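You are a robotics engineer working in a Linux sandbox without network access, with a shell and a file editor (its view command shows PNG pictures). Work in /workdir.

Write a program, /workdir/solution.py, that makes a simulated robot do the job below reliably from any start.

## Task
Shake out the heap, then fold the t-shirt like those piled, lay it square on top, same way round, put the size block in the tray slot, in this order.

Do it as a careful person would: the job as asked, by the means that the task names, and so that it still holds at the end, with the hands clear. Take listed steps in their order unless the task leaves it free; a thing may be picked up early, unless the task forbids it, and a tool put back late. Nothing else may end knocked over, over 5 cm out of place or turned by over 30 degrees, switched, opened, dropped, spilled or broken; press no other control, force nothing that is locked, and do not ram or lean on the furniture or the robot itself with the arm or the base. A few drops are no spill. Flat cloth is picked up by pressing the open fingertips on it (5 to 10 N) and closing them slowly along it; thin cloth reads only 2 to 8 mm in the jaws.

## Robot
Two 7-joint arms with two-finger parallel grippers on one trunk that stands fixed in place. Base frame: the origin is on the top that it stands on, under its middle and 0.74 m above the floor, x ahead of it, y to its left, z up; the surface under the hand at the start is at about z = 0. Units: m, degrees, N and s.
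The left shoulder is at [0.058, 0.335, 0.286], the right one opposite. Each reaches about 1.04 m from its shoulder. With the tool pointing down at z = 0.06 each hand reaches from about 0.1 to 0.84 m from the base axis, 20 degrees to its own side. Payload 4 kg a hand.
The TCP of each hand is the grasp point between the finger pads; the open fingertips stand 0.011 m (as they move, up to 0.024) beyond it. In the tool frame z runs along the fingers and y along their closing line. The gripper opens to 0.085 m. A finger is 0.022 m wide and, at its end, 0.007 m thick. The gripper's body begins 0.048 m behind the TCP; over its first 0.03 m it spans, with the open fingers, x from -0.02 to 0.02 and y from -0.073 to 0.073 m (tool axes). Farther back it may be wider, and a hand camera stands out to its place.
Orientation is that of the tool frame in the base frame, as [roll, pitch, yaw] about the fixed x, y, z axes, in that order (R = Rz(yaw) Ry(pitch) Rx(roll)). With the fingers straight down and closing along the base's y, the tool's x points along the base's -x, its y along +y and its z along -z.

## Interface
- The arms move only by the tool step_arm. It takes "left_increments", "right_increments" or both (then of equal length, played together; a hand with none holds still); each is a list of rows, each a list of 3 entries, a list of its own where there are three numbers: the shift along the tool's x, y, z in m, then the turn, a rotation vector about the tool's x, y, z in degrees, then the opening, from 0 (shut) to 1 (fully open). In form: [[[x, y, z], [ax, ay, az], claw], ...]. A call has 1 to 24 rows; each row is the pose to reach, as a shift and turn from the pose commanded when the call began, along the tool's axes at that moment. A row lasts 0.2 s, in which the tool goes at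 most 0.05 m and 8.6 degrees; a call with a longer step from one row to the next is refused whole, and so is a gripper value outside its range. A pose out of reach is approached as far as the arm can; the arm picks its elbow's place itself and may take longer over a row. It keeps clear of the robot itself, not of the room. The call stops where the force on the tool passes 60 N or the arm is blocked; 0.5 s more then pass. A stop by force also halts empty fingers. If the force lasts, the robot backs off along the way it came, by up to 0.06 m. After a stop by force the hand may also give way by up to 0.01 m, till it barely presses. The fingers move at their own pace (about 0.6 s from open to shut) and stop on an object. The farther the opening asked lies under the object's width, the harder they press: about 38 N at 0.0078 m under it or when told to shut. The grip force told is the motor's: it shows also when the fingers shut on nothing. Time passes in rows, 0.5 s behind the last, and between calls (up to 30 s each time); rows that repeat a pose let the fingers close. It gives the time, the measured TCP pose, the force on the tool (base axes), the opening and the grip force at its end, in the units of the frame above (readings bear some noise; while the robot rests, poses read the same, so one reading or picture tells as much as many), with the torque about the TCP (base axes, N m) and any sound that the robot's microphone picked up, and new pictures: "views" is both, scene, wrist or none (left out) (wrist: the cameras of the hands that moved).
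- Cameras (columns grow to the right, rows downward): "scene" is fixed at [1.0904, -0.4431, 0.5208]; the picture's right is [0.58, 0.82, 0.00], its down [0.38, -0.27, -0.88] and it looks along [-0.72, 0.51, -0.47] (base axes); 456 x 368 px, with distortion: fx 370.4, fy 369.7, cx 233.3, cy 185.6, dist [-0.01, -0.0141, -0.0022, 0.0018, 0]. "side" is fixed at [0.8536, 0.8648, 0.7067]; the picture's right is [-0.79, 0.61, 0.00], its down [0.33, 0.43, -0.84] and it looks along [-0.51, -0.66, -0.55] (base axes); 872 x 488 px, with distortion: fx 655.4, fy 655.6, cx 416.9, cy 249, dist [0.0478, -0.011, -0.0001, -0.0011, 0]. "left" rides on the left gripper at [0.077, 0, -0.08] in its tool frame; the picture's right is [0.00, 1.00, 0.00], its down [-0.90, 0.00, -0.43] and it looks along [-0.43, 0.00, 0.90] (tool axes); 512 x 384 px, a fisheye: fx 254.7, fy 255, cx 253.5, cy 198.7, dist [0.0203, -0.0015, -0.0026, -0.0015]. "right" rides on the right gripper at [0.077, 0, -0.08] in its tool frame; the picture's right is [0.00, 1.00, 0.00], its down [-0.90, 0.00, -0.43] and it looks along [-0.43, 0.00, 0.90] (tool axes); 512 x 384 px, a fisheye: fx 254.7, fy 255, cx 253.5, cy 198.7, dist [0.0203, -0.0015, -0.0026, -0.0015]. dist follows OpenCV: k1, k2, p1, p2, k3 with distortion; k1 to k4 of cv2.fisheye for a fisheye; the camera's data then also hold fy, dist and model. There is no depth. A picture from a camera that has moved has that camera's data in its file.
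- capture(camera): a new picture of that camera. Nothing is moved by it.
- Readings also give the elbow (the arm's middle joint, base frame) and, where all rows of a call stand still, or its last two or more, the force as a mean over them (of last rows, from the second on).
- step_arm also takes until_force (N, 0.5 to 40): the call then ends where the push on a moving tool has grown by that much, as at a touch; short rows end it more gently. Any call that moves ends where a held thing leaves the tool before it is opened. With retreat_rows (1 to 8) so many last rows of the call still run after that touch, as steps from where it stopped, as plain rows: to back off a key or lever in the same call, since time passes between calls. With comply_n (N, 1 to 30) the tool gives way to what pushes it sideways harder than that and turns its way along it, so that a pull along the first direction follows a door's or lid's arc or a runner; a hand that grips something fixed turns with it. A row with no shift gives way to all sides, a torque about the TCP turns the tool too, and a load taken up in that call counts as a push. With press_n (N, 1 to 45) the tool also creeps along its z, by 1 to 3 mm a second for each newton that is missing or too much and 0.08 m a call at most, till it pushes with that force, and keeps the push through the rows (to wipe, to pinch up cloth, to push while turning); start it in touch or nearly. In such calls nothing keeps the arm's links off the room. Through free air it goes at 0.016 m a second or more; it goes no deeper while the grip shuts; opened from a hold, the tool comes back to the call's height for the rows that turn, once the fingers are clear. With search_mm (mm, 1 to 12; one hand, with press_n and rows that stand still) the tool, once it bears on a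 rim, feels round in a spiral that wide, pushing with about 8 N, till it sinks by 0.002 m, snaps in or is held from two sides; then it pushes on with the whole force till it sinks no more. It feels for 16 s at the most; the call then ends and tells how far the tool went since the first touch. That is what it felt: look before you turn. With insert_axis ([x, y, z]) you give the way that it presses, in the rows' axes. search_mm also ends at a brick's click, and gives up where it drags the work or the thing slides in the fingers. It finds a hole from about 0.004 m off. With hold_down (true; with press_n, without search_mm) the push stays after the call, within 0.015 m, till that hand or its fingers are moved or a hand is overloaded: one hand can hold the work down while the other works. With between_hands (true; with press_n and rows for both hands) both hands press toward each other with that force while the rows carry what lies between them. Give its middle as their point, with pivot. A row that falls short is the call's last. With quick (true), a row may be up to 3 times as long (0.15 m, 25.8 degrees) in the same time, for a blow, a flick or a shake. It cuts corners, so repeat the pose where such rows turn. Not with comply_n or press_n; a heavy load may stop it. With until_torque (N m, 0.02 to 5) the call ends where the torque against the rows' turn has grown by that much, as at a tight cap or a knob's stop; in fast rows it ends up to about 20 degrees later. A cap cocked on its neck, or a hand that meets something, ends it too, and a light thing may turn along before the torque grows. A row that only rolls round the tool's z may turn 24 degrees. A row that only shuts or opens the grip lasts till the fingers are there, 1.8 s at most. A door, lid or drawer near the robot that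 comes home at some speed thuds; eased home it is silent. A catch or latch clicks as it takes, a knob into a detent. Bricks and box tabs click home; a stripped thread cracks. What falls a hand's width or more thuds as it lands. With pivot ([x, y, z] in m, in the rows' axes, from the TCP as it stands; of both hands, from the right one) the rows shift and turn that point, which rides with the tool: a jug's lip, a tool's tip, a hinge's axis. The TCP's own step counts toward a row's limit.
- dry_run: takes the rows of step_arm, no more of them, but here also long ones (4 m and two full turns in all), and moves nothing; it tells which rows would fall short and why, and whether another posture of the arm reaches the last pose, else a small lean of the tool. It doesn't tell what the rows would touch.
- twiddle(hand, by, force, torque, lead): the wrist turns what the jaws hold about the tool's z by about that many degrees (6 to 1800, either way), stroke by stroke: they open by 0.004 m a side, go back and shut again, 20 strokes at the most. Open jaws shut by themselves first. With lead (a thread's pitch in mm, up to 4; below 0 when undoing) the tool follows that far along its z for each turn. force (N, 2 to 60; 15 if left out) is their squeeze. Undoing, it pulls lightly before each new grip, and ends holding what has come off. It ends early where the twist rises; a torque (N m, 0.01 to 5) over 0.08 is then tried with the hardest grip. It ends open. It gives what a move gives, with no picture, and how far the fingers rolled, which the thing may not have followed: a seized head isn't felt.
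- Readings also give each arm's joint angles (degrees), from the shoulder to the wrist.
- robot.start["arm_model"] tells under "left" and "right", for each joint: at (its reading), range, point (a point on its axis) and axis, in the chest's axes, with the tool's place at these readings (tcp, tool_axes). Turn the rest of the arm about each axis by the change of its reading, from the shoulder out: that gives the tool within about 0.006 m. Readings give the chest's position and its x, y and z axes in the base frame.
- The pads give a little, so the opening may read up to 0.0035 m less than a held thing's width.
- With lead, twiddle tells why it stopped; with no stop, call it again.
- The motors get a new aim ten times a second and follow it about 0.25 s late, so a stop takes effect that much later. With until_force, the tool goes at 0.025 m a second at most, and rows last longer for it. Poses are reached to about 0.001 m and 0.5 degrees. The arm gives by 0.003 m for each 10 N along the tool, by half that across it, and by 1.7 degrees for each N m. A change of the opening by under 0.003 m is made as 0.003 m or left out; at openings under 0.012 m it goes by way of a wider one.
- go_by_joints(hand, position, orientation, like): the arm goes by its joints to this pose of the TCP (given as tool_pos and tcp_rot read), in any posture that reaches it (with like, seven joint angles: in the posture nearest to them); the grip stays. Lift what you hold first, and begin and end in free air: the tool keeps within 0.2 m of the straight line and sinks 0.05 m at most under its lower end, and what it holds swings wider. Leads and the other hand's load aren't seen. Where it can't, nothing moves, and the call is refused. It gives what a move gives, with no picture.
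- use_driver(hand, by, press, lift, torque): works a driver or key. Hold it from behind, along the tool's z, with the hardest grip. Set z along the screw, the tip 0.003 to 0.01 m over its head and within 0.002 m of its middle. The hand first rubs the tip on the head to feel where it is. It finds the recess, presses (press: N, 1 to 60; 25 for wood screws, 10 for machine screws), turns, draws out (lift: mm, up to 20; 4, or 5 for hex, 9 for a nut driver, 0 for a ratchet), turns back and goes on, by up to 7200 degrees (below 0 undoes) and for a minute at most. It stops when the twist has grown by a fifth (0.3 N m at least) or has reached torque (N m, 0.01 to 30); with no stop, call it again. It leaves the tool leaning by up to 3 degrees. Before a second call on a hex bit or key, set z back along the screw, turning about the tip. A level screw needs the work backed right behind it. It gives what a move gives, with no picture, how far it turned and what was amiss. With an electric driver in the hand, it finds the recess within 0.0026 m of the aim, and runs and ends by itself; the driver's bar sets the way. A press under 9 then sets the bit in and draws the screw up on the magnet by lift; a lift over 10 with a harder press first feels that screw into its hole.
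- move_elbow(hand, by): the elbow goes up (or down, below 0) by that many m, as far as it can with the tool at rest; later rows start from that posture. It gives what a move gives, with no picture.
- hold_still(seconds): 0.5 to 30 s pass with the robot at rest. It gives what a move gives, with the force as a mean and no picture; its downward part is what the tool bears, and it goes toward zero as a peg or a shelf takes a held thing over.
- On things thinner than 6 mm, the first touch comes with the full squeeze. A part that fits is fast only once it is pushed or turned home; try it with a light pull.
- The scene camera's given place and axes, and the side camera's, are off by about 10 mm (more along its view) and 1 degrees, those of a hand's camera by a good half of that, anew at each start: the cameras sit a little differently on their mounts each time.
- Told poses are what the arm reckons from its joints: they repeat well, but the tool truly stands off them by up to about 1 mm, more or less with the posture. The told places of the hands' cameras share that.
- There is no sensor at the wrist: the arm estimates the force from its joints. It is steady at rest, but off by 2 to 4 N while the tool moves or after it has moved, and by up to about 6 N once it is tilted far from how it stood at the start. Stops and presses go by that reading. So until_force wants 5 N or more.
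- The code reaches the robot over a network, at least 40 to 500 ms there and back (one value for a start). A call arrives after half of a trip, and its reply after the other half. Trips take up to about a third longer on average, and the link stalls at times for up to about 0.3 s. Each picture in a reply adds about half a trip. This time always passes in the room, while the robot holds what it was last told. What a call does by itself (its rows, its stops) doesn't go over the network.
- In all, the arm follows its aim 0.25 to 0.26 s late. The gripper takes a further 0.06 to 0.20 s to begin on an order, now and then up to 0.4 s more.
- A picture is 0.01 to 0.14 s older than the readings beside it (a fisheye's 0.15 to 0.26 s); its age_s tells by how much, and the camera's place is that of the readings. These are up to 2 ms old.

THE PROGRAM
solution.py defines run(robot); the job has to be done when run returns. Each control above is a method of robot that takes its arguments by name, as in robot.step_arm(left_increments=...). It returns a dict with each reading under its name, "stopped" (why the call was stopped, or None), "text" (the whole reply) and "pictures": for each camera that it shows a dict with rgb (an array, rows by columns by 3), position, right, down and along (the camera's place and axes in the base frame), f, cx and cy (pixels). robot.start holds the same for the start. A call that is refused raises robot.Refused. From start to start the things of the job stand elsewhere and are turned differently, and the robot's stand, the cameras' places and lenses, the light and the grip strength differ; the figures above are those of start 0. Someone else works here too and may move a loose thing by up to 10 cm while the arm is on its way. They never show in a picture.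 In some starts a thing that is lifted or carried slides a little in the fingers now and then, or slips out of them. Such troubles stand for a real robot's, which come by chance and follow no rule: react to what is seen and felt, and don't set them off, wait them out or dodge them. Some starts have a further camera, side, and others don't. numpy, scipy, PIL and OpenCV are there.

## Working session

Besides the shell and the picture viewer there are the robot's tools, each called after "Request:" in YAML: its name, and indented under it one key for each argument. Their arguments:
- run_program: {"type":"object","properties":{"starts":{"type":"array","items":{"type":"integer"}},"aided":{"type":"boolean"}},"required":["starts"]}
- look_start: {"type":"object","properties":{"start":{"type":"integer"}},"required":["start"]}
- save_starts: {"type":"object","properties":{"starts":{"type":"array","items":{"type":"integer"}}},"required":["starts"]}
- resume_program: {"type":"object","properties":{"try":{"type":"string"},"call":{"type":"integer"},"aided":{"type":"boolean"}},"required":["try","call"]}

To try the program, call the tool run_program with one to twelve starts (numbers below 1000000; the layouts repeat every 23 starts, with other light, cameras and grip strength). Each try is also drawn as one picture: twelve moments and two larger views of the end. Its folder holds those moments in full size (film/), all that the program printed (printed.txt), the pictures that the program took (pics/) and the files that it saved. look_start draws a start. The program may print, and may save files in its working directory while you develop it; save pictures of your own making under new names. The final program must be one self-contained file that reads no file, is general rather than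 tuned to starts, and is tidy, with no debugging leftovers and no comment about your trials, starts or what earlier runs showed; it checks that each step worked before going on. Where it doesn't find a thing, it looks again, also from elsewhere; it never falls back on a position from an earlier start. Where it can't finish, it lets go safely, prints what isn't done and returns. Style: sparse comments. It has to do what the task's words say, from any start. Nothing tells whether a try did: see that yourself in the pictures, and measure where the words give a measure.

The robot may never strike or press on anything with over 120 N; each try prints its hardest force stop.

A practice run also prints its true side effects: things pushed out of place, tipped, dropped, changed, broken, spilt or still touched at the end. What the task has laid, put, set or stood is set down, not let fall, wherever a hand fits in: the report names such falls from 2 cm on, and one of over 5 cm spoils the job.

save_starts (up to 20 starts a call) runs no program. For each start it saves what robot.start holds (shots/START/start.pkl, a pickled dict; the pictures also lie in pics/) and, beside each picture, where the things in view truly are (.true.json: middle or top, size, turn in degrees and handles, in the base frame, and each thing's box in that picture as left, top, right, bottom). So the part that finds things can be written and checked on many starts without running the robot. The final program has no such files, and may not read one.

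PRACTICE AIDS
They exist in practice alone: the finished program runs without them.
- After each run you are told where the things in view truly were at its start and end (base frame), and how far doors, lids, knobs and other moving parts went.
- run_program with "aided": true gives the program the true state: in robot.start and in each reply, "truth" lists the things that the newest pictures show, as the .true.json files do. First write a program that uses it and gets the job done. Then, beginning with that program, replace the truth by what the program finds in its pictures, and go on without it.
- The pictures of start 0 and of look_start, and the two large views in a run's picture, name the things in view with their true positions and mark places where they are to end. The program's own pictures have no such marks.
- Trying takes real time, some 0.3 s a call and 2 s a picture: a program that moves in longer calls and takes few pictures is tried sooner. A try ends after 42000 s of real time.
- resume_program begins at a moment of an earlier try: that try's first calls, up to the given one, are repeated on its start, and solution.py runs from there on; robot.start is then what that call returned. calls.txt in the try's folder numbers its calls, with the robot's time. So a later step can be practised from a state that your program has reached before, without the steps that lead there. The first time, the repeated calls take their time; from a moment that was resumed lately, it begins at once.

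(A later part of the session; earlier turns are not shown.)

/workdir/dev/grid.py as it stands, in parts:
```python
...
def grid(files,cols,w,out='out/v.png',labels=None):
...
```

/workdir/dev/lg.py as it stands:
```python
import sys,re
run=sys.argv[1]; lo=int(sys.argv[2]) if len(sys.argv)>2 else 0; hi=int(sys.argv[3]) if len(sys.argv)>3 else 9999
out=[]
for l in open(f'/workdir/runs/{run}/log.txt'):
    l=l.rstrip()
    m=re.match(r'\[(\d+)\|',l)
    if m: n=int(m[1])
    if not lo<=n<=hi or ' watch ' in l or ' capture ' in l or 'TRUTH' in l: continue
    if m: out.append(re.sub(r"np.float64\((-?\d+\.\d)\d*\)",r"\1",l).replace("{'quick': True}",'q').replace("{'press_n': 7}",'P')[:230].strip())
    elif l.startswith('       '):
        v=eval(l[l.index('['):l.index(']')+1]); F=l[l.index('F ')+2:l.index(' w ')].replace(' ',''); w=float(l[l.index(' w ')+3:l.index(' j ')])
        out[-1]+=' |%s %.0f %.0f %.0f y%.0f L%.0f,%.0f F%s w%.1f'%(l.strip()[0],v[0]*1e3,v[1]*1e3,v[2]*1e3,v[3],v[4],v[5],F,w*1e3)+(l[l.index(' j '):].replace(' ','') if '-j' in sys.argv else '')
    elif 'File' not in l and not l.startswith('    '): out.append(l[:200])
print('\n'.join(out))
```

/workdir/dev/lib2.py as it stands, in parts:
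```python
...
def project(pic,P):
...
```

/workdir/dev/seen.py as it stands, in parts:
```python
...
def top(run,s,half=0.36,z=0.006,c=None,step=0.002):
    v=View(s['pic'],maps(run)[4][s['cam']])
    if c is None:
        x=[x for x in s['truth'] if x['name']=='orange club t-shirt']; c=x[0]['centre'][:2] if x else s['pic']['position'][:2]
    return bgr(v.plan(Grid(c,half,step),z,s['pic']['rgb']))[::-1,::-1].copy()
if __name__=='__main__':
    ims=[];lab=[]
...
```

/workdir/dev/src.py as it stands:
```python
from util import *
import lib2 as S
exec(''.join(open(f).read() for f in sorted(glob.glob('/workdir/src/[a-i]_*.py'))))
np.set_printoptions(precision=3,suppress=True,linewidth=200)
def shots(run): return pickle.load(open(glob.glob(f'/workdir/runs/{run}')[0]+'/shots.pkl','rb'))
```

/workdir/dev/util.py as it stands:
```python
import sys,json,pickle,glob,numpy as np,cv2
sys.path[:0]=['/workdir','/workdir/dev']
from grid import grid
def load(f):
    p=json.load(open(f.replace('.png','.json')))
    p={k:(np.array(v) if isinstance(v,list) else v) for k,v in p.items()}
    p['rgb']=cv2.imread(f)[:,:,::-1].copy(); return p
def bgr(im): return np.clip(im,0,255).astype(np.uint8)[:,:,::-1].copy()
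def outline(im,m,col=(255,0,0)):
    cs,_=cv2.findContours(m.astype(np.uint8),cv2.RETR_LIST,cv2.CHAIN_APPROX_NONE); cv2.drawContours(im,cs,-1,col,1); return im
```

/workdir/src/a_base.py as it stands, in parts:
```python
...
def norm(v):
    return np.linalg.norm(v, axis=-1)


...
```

View /workdir/out/v.png

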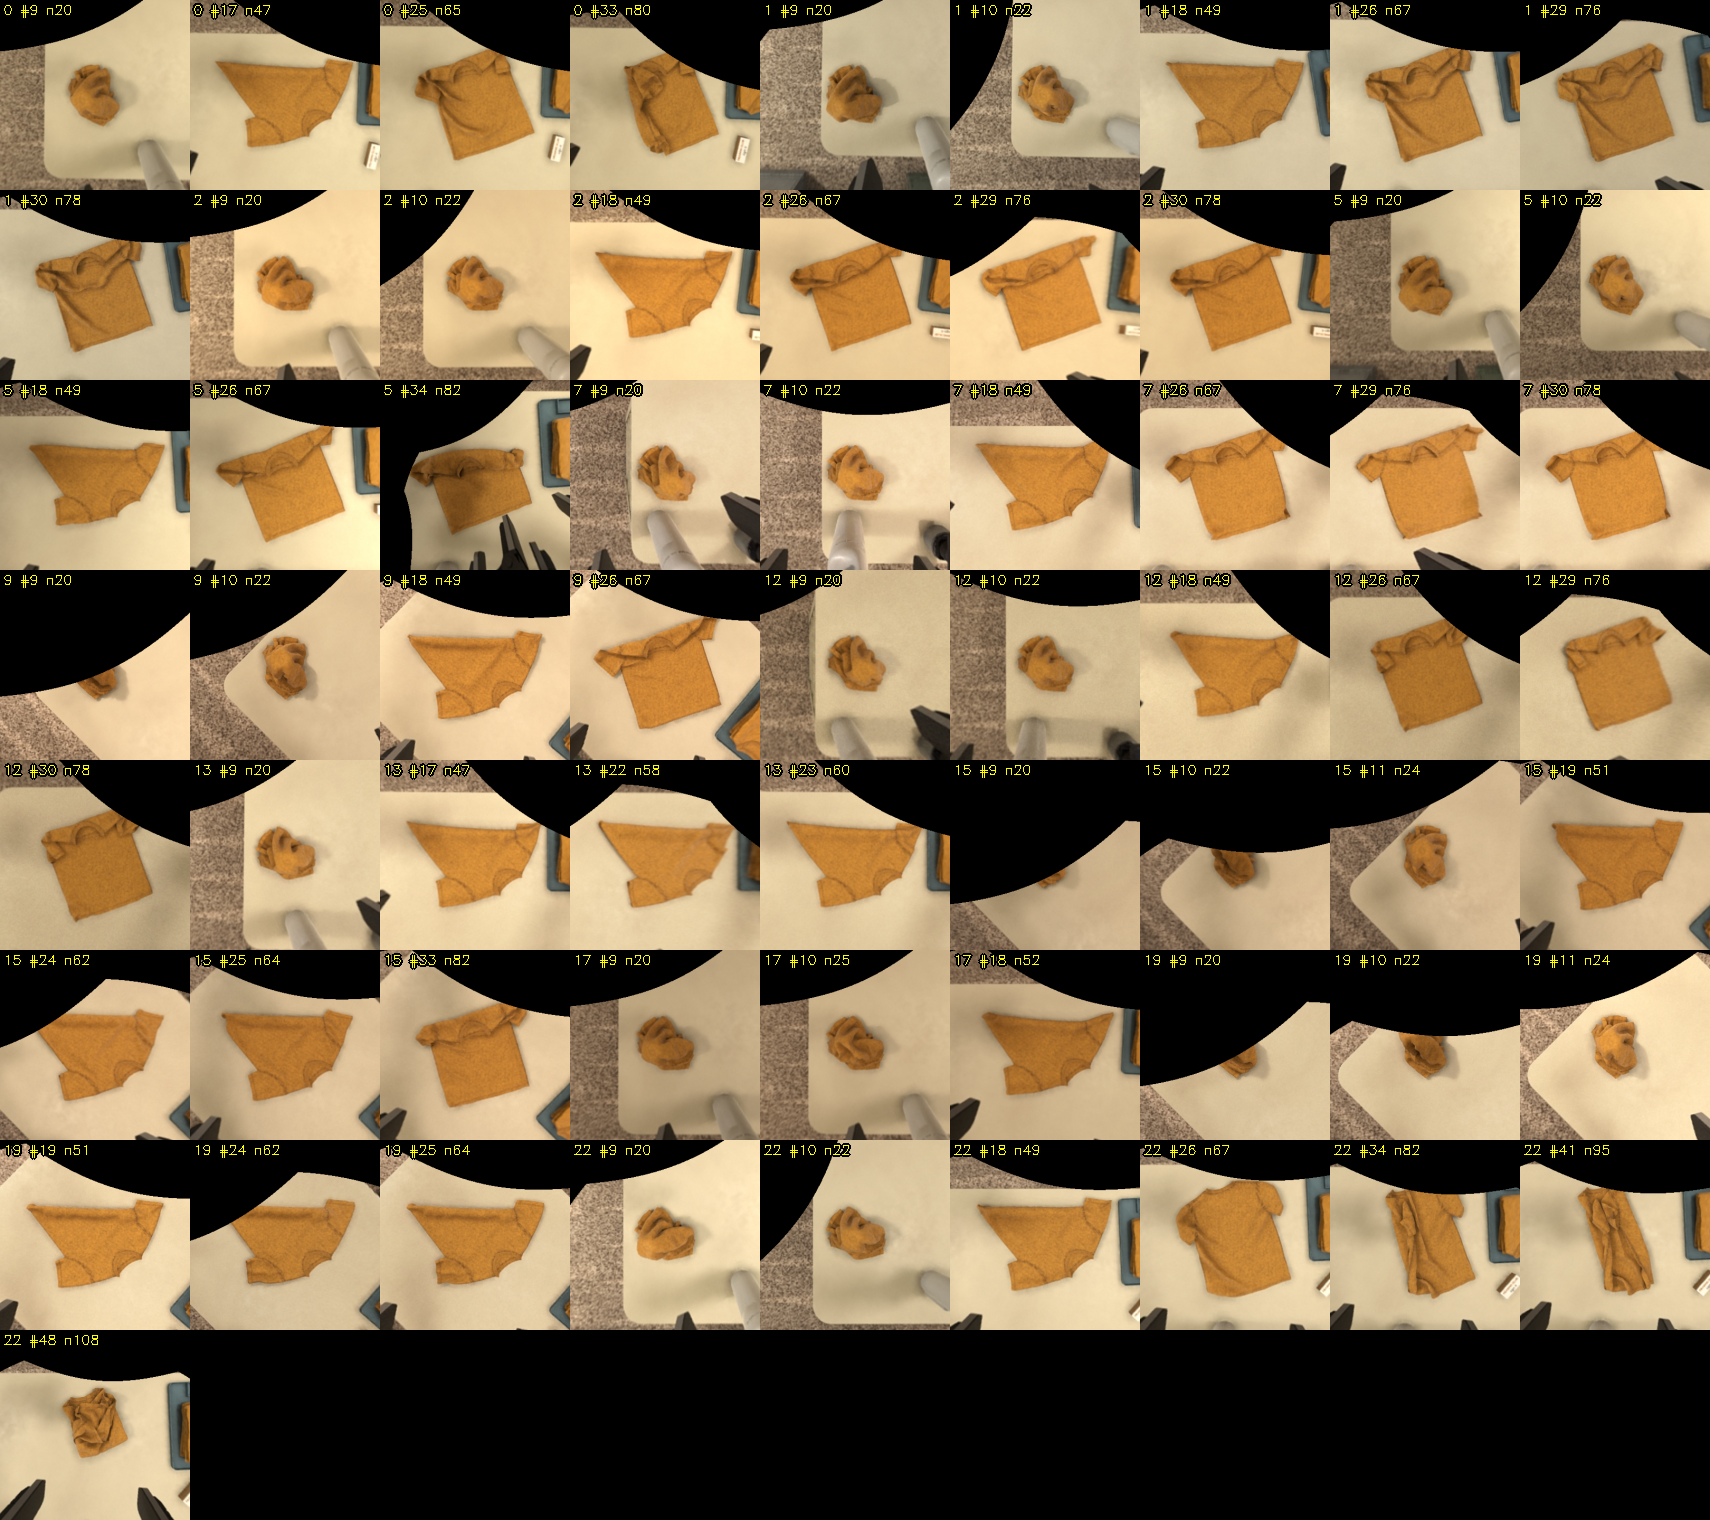

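```bash
cd /workdir; sed -i "s/elif l.startswith('       '):/elif re.match(r'       [lr] \\\\[',l):/" dev/lg.py; for k in 1 2 7 12 13 15 17 19; do echo "== $k"; python dev/lg.py 010_start$k | grep -e ' P ' -e TROUBLE -e stopped -e Trouble -e neck | sed 's/y-[0-9]* //g; s/pinch<take (8) P *//' | cut -c1-190; done; python dev/lg.py 010_start1 20 70 | cut -c1-170
```

```text
== 1
[30|74.7|2447]  |r 413 303 2 L0,3 F[1.2,1.2,6.8] w2.4
[38|98.5|3287]  |l 443 493 3 L1,0 F[-1.4,-0.3,6.1] w4.4
[54|131.7|3849]  |l 344 312 3 L0,0 F[-1.3,1.3,7.4] w4.8 |r 550 56 2 L0,-0 F[4.4,-0.7,6.7] w2.7
[69|159.5|4852] neck Frame(origin=array([0.598, 0.276]), angle=15.7) 0.011977009443590888 face up False
[72|167.5|4888]  |l 411 227 13 L0,-0 F[-2.0,-1.1,1.5] w0.0
[73|167.5|4891] TROUBLE the pinch caught no cloth
[81|182.3|4954]  |l 429 230 13 L0,-0 F[-0.1,-1.1,1.8] w0.0
[82|182.3|4958] TROUBLE the pinch caught no cloth
== 2
[30|67.2|2269]  |r 402 235 2 L-0,0 F[0.5,0.6,8.4] w3.2
[38|86.8|3030]  |l 437 410 2 L0,0 F[-0.4,-2.0,7.0] w2.0
[54|116.6|3655]  |l 337 268 2 L0,0 F[-1.5,0.8,5.3] w2.0 |r 578 -16 2 L1,1 F[2.5,-1.6,7.2] w6.4
[69|141.7|4218] neck Frame(origin=array([ 0.467, -0.009]), angle=279.4) 0.011650030627642163 face up False
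[72|149.0|4258]  |l 458 159 5 L-0,-0 F[-0.6,0.2,-0.1] w0.0
[73|149.0|4261] TROUBLE the pinch caught no cloth
[81|165.1|4384]  |l 463 158 3 L-0,0 F[-0.6,-1.8,2.8] w0.0
[82|165.1|4399] TROUBLE the pinch caught no cloth
== 7
[30|62.0|1996]  |r 367 32 2 L0,0 F[1.8,0.7,6.0] w3.3
[38|81.7|2805]  |l 450 203 2 L-0,-0 F[0.8,-1.1,7.8] w2.4
[54|112.5|3432]  |l 352 31 2 L-0,0 F[-3.3,0.5,7.0] w3.3 |r 564 -201 2 L0,-0 F[-2.6,-2.0,5.7] w3.3
[69|137.3|3907] neck Frame(origin=array([ 0.41 , -0.123]), angle=276.0) 0.011714057426339082 face up False
[72|144.2|3945]  |l 413 45 2 L0,0 F[-0.7,-0.3,2.3] w0.0
[73|144.2|3952] TROUBLE the pinch caught no cloth
[81|159.5|4251]  |l 401 40 2 L-0,-0 F[-2.1,-1.7,7.7] w0.0
[82|159.5|4271] TROUBLE the pinch caught no cloth
== 12
[30|72.1|2192]  |r 406 44 2 L0,-0 F[0.2,-1.1,8.0] w4.0
[38|99.9|3334]  |l 449 176 3 L-0,-0 F[-0.5,-0.4,7.2] w3.2
[54|133.1|4007]  |l 358 14 3 L0,0 F[-1.2,2.9,6.4] w5.1 |r 530 -189 3 L0,0 F[1.8,-1.3,8.0] w3.6
[69|158.5|5995] neck Frame(origin=array([0.634, 0.067]), angle=12.3) 0.011179995263079608 face up False
[72|165.8|6021]  |l 447 39 4 L-0,-0 F[-0.4,-1.1,-0.7] w0.0
[73|165.8|6029] TROUBLE the pinch caught no cloth
[81|182.2|6110]  |l 456 41 3 L-0,0 F[0.3,2.0,2.0] w0.0
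[82|182.2|6120] TROUBLE the pinch caught no cloth
== 13
[28|68.8|2086]  |r 411 90 3 L0,0 F[-1.1,0.9,6.9] w3.6
[36|92.5|3003]  |l 425 261 3 L-0,-0 F[0.0,-0.8,7.6] w2.3
[52|127.9|3686]  |l 343 100 2 L-0,-0 F[-1.0,3.3,8.5] w0.0 |r 564 -166 3 L0,0 F[2.1,-2.1,6.7] w1.7
[55|127.9|3738] TROUBLE the pinch caught no cloth
[65|151.3|3964]  |l 356 109 2 L0,0 F[-0.8,2.8,6.5] w0.0 |r 574 -158 3 L0,-0 F[2.0,-0.9,5.0] w2.3
[68|151.3|4095] TROUBLE the pinch caught no cloth
== 15
[32|73.8|2344]  |r 369 302 2 L0,0 F[0.6,0.8,7.0] w4.9
[40|96.4|3143]  |l 445 432 4 L0,0 F[0.8,0.8,7.2] w8.0
[56|126.4|3661]  |l 333 287 2 L0,0 F[-0.6,1.3,7.8] w2.1 |r 547 40 2 L0,0 F[3.4,-1.8,6.9] w0.0
[59|126.4|3697] TROUBLE the pinch caught no cloth
[69|146.2|3887]  |l 345 297 2 L0,0 F[-2.5,1.4,8.1] w2.4 |r 559 49 2 L1,1 F[3.3,-0.8,6.7] w2.4
[84|169.1|5138] neck Frame(origin=array([0.477, 0.035]), angle=277.8) 0.012231404590098019 face up False
[87|175.9|5308]  |l 469 196 2 L-0,-0 F[-2.9,2.4,5.3] w0.0
[88|175.9|5328] TROUBLE the pinch caught no cloth
== 17
[22|43.0|326]  grab<<module> (4)  stopped in row 3 (left hand): the held thing left the tool; the commanded pose is now the measured one |l 297 551 76 L0,0 F[0.9,0.2,2.4] w23.9
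[22|43.0|326] TROUBLE an arm was stopped
[33|67.3|2124]  |r 415 236 2 L0,1 F[-0.1,0.7,7.4] w2.9
[41|85.6|2821]  |l 443 396 4 L0,-0 F[-0.4,2.3,7.1] w3.6
[57|114.9|3474]  |l 349 302 2 L0,-0 F[0.6,1.2,4.5] w0.0 |r 576 9 3 L1,0 F[1.8,-0.6,7.3] w4.3
[60|114.9|3494] TROUBLE the pinch caught no cloth
== 19
[32|71.5|2319]  |r 356 286 2 L0,0 F[2.8,-0.4,7.0] w3.2
[40|89.7|2996]  |l 442 453 3 L0,0 F[0.9,-1.8,6.9] w2.3
[56|118.2|3851]  |l 356 357 4 L-0,-0 F[-0.6,-2.2,3.9] w2.0 |r 622 28 2 L0,1 F[-2.9,-1.5,3.4] w0.0
[59|118.2|3876] TROUBLE the pinch caught no cloth
[69|139.0|4065]  |l 372 368 2 L-0,-0 F[-3.2,-1.3,9.0] w3.6 |r 629 32 2 L0,0 F[1.8,-3.4,7.1] w1.6
[75|142.6|4389] TROUBLE the shirt slipped from the fingers
[21|47.1|224]  look<see (4) q |l 188 597 377 y-116 L0,0 F[-0.4,-1.0,0.2] w85.3 |r 360 -420 359 y-190 L-0,0 F[1.1,1.4,1.7] w85.3
[23|49.7|237]  grab<<module> (2) q |l 187 609 170 y-112 L-0,-0 F[-1.5,-0.6,0.7] w68.4
[24|53.8|517]  grab<<module> (4) |l 188 611 76 y-112 L-0,0 F[-1.1,-0.3,1.1] w4.0
[25|57.1|841]  trail<<module> (7) q |l 398 191 356 y-113 L0,0 F[-1.3,-0.7,-1.2] w4.0 |r 359 -420 360 y-190 L-0,-0 F[0.7,0.5,1.3] w85.3
[26|62.0|1381]  trail<<module> (15) |l 401 524 46 y-113 L0,-0 F[-1.2,-1.3,0.8] w4.0 |r 394 166 348 y-124 L1,2 F[1.5,1.0,1.0] w85.3
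[28|64.6|1663]  pinch<take (4) q |r 412 299 120 y-70 L0,4 F[0.7,0.0,1.7] w42.0
[29|66.2|1817]  pinch<take (3) |r 412 302 9 y-70 L-1,3 F[0.5,2.4,1.8] w42.0
[30|74.7|2447]  pinch<take (8) P |r 413 303 2 y-70 L0,3 F[1.2,1.2,6.8] w2.4
[32|77.5|2586]  release<<module> (5) |l 401 524 135 y-113 L0,0 F[-1.1,-0.3,-0.5] w60.0
[33|80.5|2695]  trail<open_up (5) q |l 361 679 360 y-150 L0,-0 F[-2.7,-0.7,-0.8] w85.3 |r 402 474 470 y-69 L22,49 F[3.2,2.7,2.4] w2.4
[34|85.3|2833]  trail<open_up (15) |l 391 434 346 y-163 L-0,-0 F[-1.0,-0.5,0.6] w85.3 |r 396 24 48 y-70 L-0,0 F[1.1,1.2,-0.4] w2.4
[36|87.8|2914]  pinch<take (4) q |l 440 493 121 y-106 L-0,0 F[-1.3,-0.9,1.4] w42.3
[37|89.5|2970]  pinch<take (3) |l 442 493 9 y-105 L0,-0 F[-0.4,-0.5,1.1] w42.3
[38|98.5|3287]  pinch<take (8) P |l 443 493 3 y-106 L1,0 F[-1.4,-0.3,6.1] w4.4
[40|101.5|3388]  shake_and_lay<open_up (2) q |l 442 493 117 y-106 L-0,-0 F[-1.5,-0.7,-0.1] w2.4 |r 397 23 120 y-70 L-0,0 F[1.2,1.6,0.0] w2.4
[41|103.2|3433]  carry<shake_and_lay (3) q |l 419 535 350 y-100 L-0,0 F[-0.2,-0.9,-0.6] w2.4 |r 418 50 350 y-64 L0,0 F[1.3,2.4,-0.3] w2.4
[43|108.5|3558]  carry<shake_and_lay (12) q |l 221 515 349 y-100 L0,0 F[-1.4,-2.4,0.0] w2.4 |r 220 30 350 y-64 L0,-0 F[1.6,1.1,0.5] w2.4
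[45|113.3|3674]  carry<shake_and_lay (12) |l 620 515 19 y-100 L-0,-0 F[-1.8,-1.6,-0.1] w2.4 |r 619 29 16 y-64 L-0,-0 F[0.8,1.9,0.5] w2.4
[47|117.0|3730]  release<shake_and_lay (6) |l 635 514 134 y-100 L-0,-0 F[-2.2,-0.3,0.6] w34.4 |r 634 30 135 y-64 L-0,-0 F[1.5,0.9,2.1] w34.4
[48|120.0|3739]  look<see (9) q |l 474 246 376 y-192 L0,-0 F[-1.5,-0.3,0.7] w85.3 |r 360 -419 361 y-190 L0,0 F[0.5,1.9,2.1] w85.3
[50|123.0|3748]  look<is_face_up (4) q |l 385 185 156 y-204 L-0,0 F[-1.4,-1.4,1.1] w85.3 |r 360 -421 360 y-190 L-0,-0 F[1.7,1.3,1.2] w85.3
[52|127.0|3761]  pinch<take (6) q |l 339 328 120 y-166 L0,-0 F[-0.5,-1.0,-0.4] w42.3 |r 567 48 121 y-116 L0,0 F[0.9,0.9,0.4] w42.8
[53|129.3|3786]  pinch<take (3) |l 338 330 8 y-166 L-0,0 F[-1.8,-0.2,1.2] w42.3 |r 567 46 6 y-116 L-0,-0 F[1.1,1.2,1.2] w42.8
[54|131.7|3849]  pinch<take (8) P |l 344 312 3 y-165 L0,0 F[-1.3,1.3,7.4] w4.8 |r 550 56 2 y-116 L0,-0 F[4.4,-0.7,6.7] w2.7
[58|135.3|3965]  shake_and_lay<lay_flat (2) q |l 343 310 118 y-165 L0,-0 F[-0.5,-1.6,-0.4] w2.0 |r 548 55 116 y-116 L-0,-0 F[0.6,1.3,0.7] w2.4
[59|138.2|4030]  carry<shake_and_lay (4) q |l 370 452 392 y-186 L-0,-0 F[-1.4,-1.8,0.5] w2.0 |r 473 132 391 y-137 L5,6 F[1.5,2.2,1.6] w2.4
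[61|143.8|4309]  carry<shake_and_lay (13) q |l 151 322 391 y-186 L-12,1 F[-0.6,-0.9,1.4] w2.0 |r 253 5 393 y-137 L0,0 F[1.0,1.7,-0.4] w2.4
[63|148.1|4637]  carry<shake_and_lay (13) |l 533 444 18 y-186 L-0,-0 F[-1.1,-0.8,0.9] w2.0 |r 637 128 18 y-137 L2,2 F[0.5,-0.1,0.6] w2.4
[65|152.1|4815]  release<shake_and_lay (6) |l 548 449 135 y-186 L0,-0 F[-1.1,-0.2,0.1] w34.0 |r 649 131 134 y-137 L7,5 F[1.1,1.6,3.0] w33.5
[66|155.9|4832]  look<see (8) q |l 426 244 376 y-193 L0,-0 F[-1.1,0.3,0.7] w85.3 |r 361 -421 361 y-190 L0,0 F[0.8,2.5,-0.1] w85.3
[68|159.5|4848]  look<is_face_up (4) q |l 526 273 157 y-187 L-0,0 F[0.0,-0.2,0.2] w85.3 |r 360 -420 360 y-190 L-0,0 F[1.1,0.7,1.1] w85.3
[69|159.5|4852] neck Frame(origin=array([0.598, 0.276]), angle=15.7) 0.011977009443590888 face up False
[70|162.6|4866]  pinch<take (2) q |l 413 225 120 y-196 L0,-0 F[-1.0,0.2,0.5] w42.8
```

```bash
cd /workdir; cat > dev/sh.py <<'E'
"""sh.py cols width run:i,i,i ...   raw shots; side/scene are cropped round the hands"""
from src import *
def crop(s,half=150):
    im=bgr(s['pic']['rgb'])
    if s['cam'] in('left','right'): return im
    x=[x for x in s['truth'] if x['name']=='orange club t-shirt']
    P=np.array(x[0]['centre']) if x else s['pair'][:,:3].mean(0)
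    uv,_=S.project(s['pic'],P); h=int(half*s['pic']['f']/655/np.linalg.norm(P-s['pic']['position'])); w=int(h*4/3)
    return cv2.getRectSubPix(im,(2*w,2*h),(float(uv[0]),float(uv[1])))
if __name__=='__main__':
    ims=[];lab=[]
    for a in sys.argv[4:]:
        run,_,ii=a.partition(':'); sh=shots(run.replace('s','_start'))
        idx=[int(i) for i in ii.split(',')] if ii[0].isdigit() else [i for i,s in enumerate(sh) if all(q in s['tag']+'@'+s['cam'] for q in ii.split('+'))]
        for i in idx: ims.append(crop(sh[i],int(sys.argv[3]))); lab.append(f"{run} #{i} {sh[i]['tag'][:22]}")
    grid(ims,int(sys.argv[1]),int(sys.argv[2]),labels=lab)
E
python - <<'E'
import sys; sys.path.insert(0,'/workdir/dev')
from src import *
print([(i,s['tag'],s['cam']) for i,s in enumerate(shots('010_start22'))][12:])
E
python dev/sh.py 4 400 190 010s22:23,24,25,26 010s0:22,23,24,25 010s12:23,24,25,26 010s7:23,24,25,26
```

```text
[(12, 'w:pinch<take', 'side'), (13, 'trail<open_up', 'left'), (14, 'w:pinch<take', 'side'), (15, 'w:carry<shake_and_lay', 'side'), (16, 'w:carry<shake_and_lay', 'side'), (17, 'w:carry<shake_and_lay', 'side'), (18, 'look<see', 'left'), (19, 'look<is_face_up', 'left'), (20, 'w:pinch<take', 'side'), (21, 'w:pinch<take', 'left'), (22, 'w:pinch<take', 'right'), (23, 'w:carry<shake_and_lay', 'side'), (24, 'w:carry<shake_and_lay', 'side'), (25, 'w:carry<shake_and_lay', 'side'), (26, 'look<see', 'left'), (27, 'look<is_face_up', 'left'), (28, 'w:pinch<take', 'side'), (29, 'w:pinch<take', 'left'), (30, 'w:pinch<take', 'right'), (31, 'w:turn_over<fold_side', 'side'), (32, 'w:turn_over<fold_side', 'left'), (33, 'w:turn_over<fold_side', 'right'), (34, 'look<see', 'left'), (35, 'w:pinch<take', 'side'), (36, 'w:pinch<take', 'left'), (37, 'w:pinch<take', 'right'), (38, 'w:turn_over<fold_side',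 'side'), (39, 'w:turn_over<fold_side', 'left'), (40, 'w:turn_over<fold_side', 'right'), (41, 'look<see', 'left'), (42, 'w:pinch<take', 'side'), (43, 'w:pinch<take', 'left'), (44, 'w:pinch<take', 'right'), (45, 'w:turn_over<fold_half', 'side'), (46, 'w:turn_over<fold_half', 'left'), (47, 'w:turn_over<fold_half', 'right'), (48, 'look<see', 'left'), (49, 'w:pinch<take', 'side'), (50, 'w:pinch<take', 'left'), (51, 'w:pinch<take', 'right'), (52, 'w:carry<stack', 'scene'), (53, 'w:carry<stack', 'side'), (54, 'w:carry<stack', 'scene'), (55, 'w:carry<stack', 'side'), (56, 'w:carry<stack', 'scene'), (57, 'w:carry<stack', 'side'), (58, 'look<<module>', 'right'), (59, '<module><_run_code', 'scene')]
```

View /workdir/out/v.png

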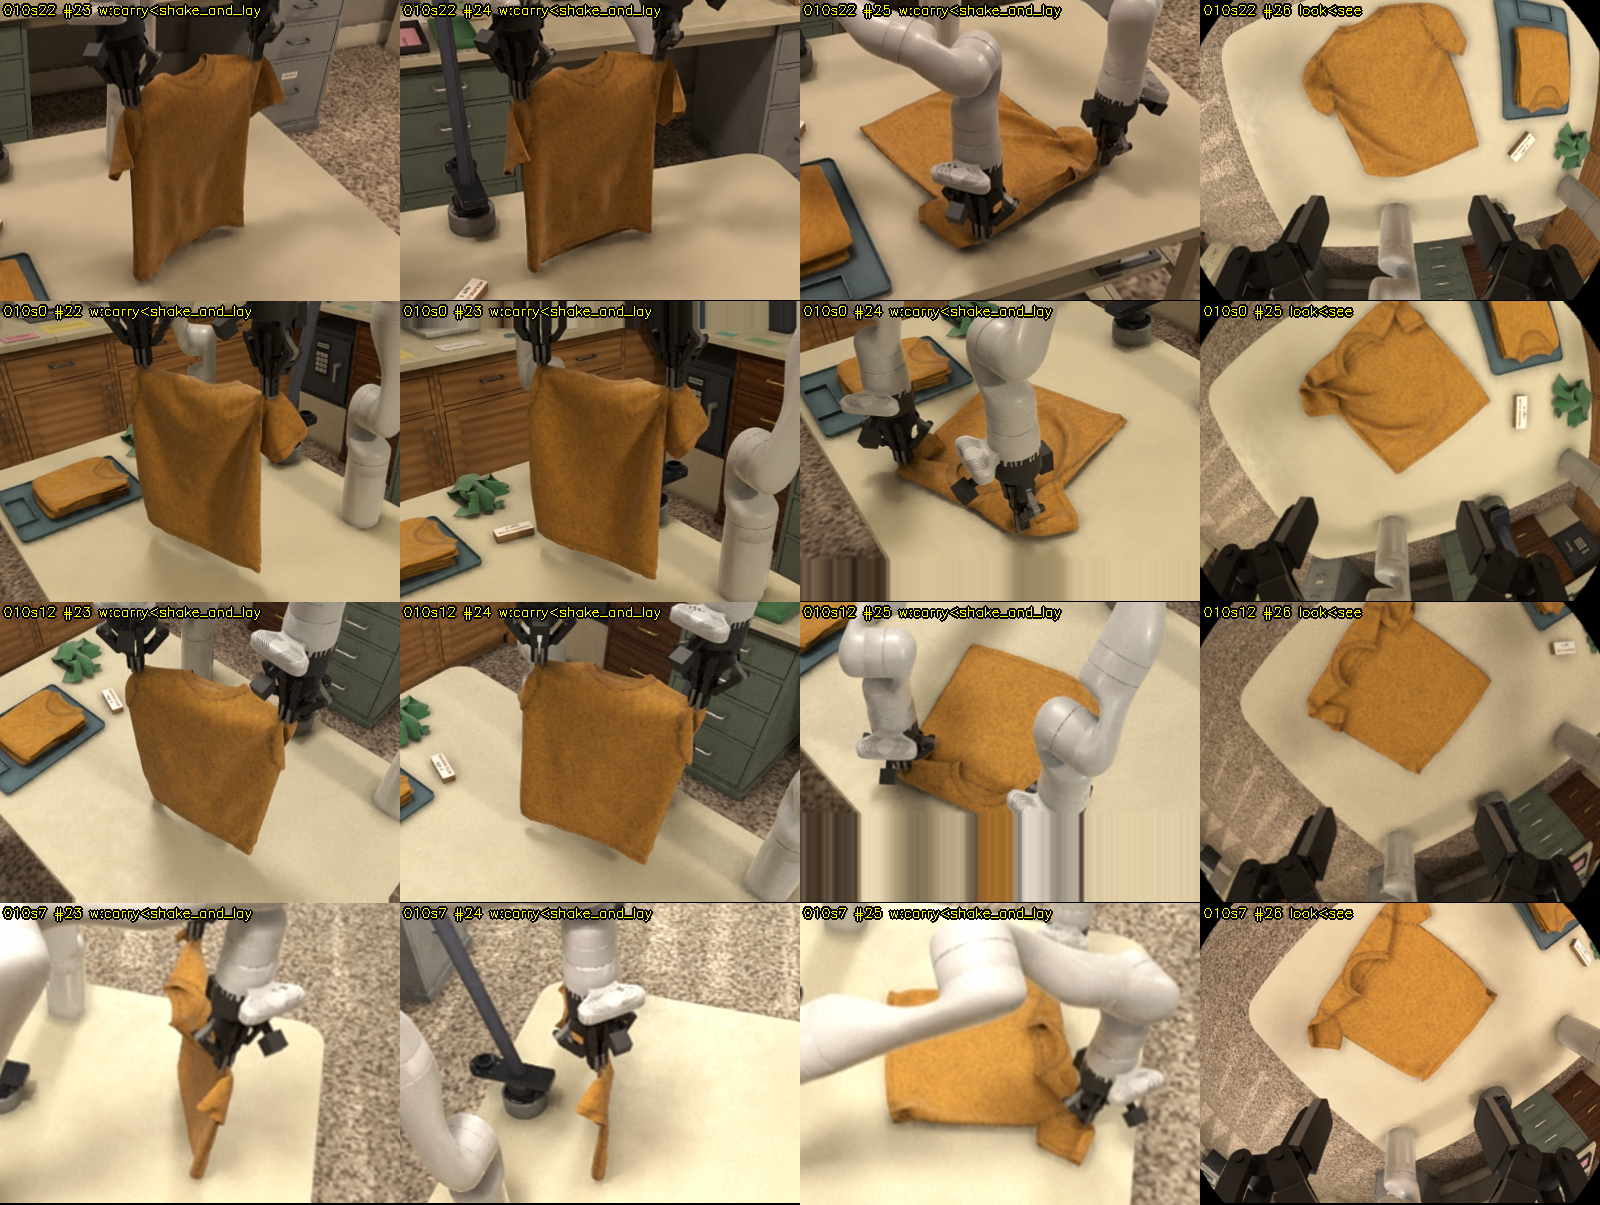

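```bash
cd /workdir; python dev/sh.py 4 420 150 010s22:28,31,32,33,34,35,38,41,42,45,48,49,53,55,57,58
```

```text
(no output)
```

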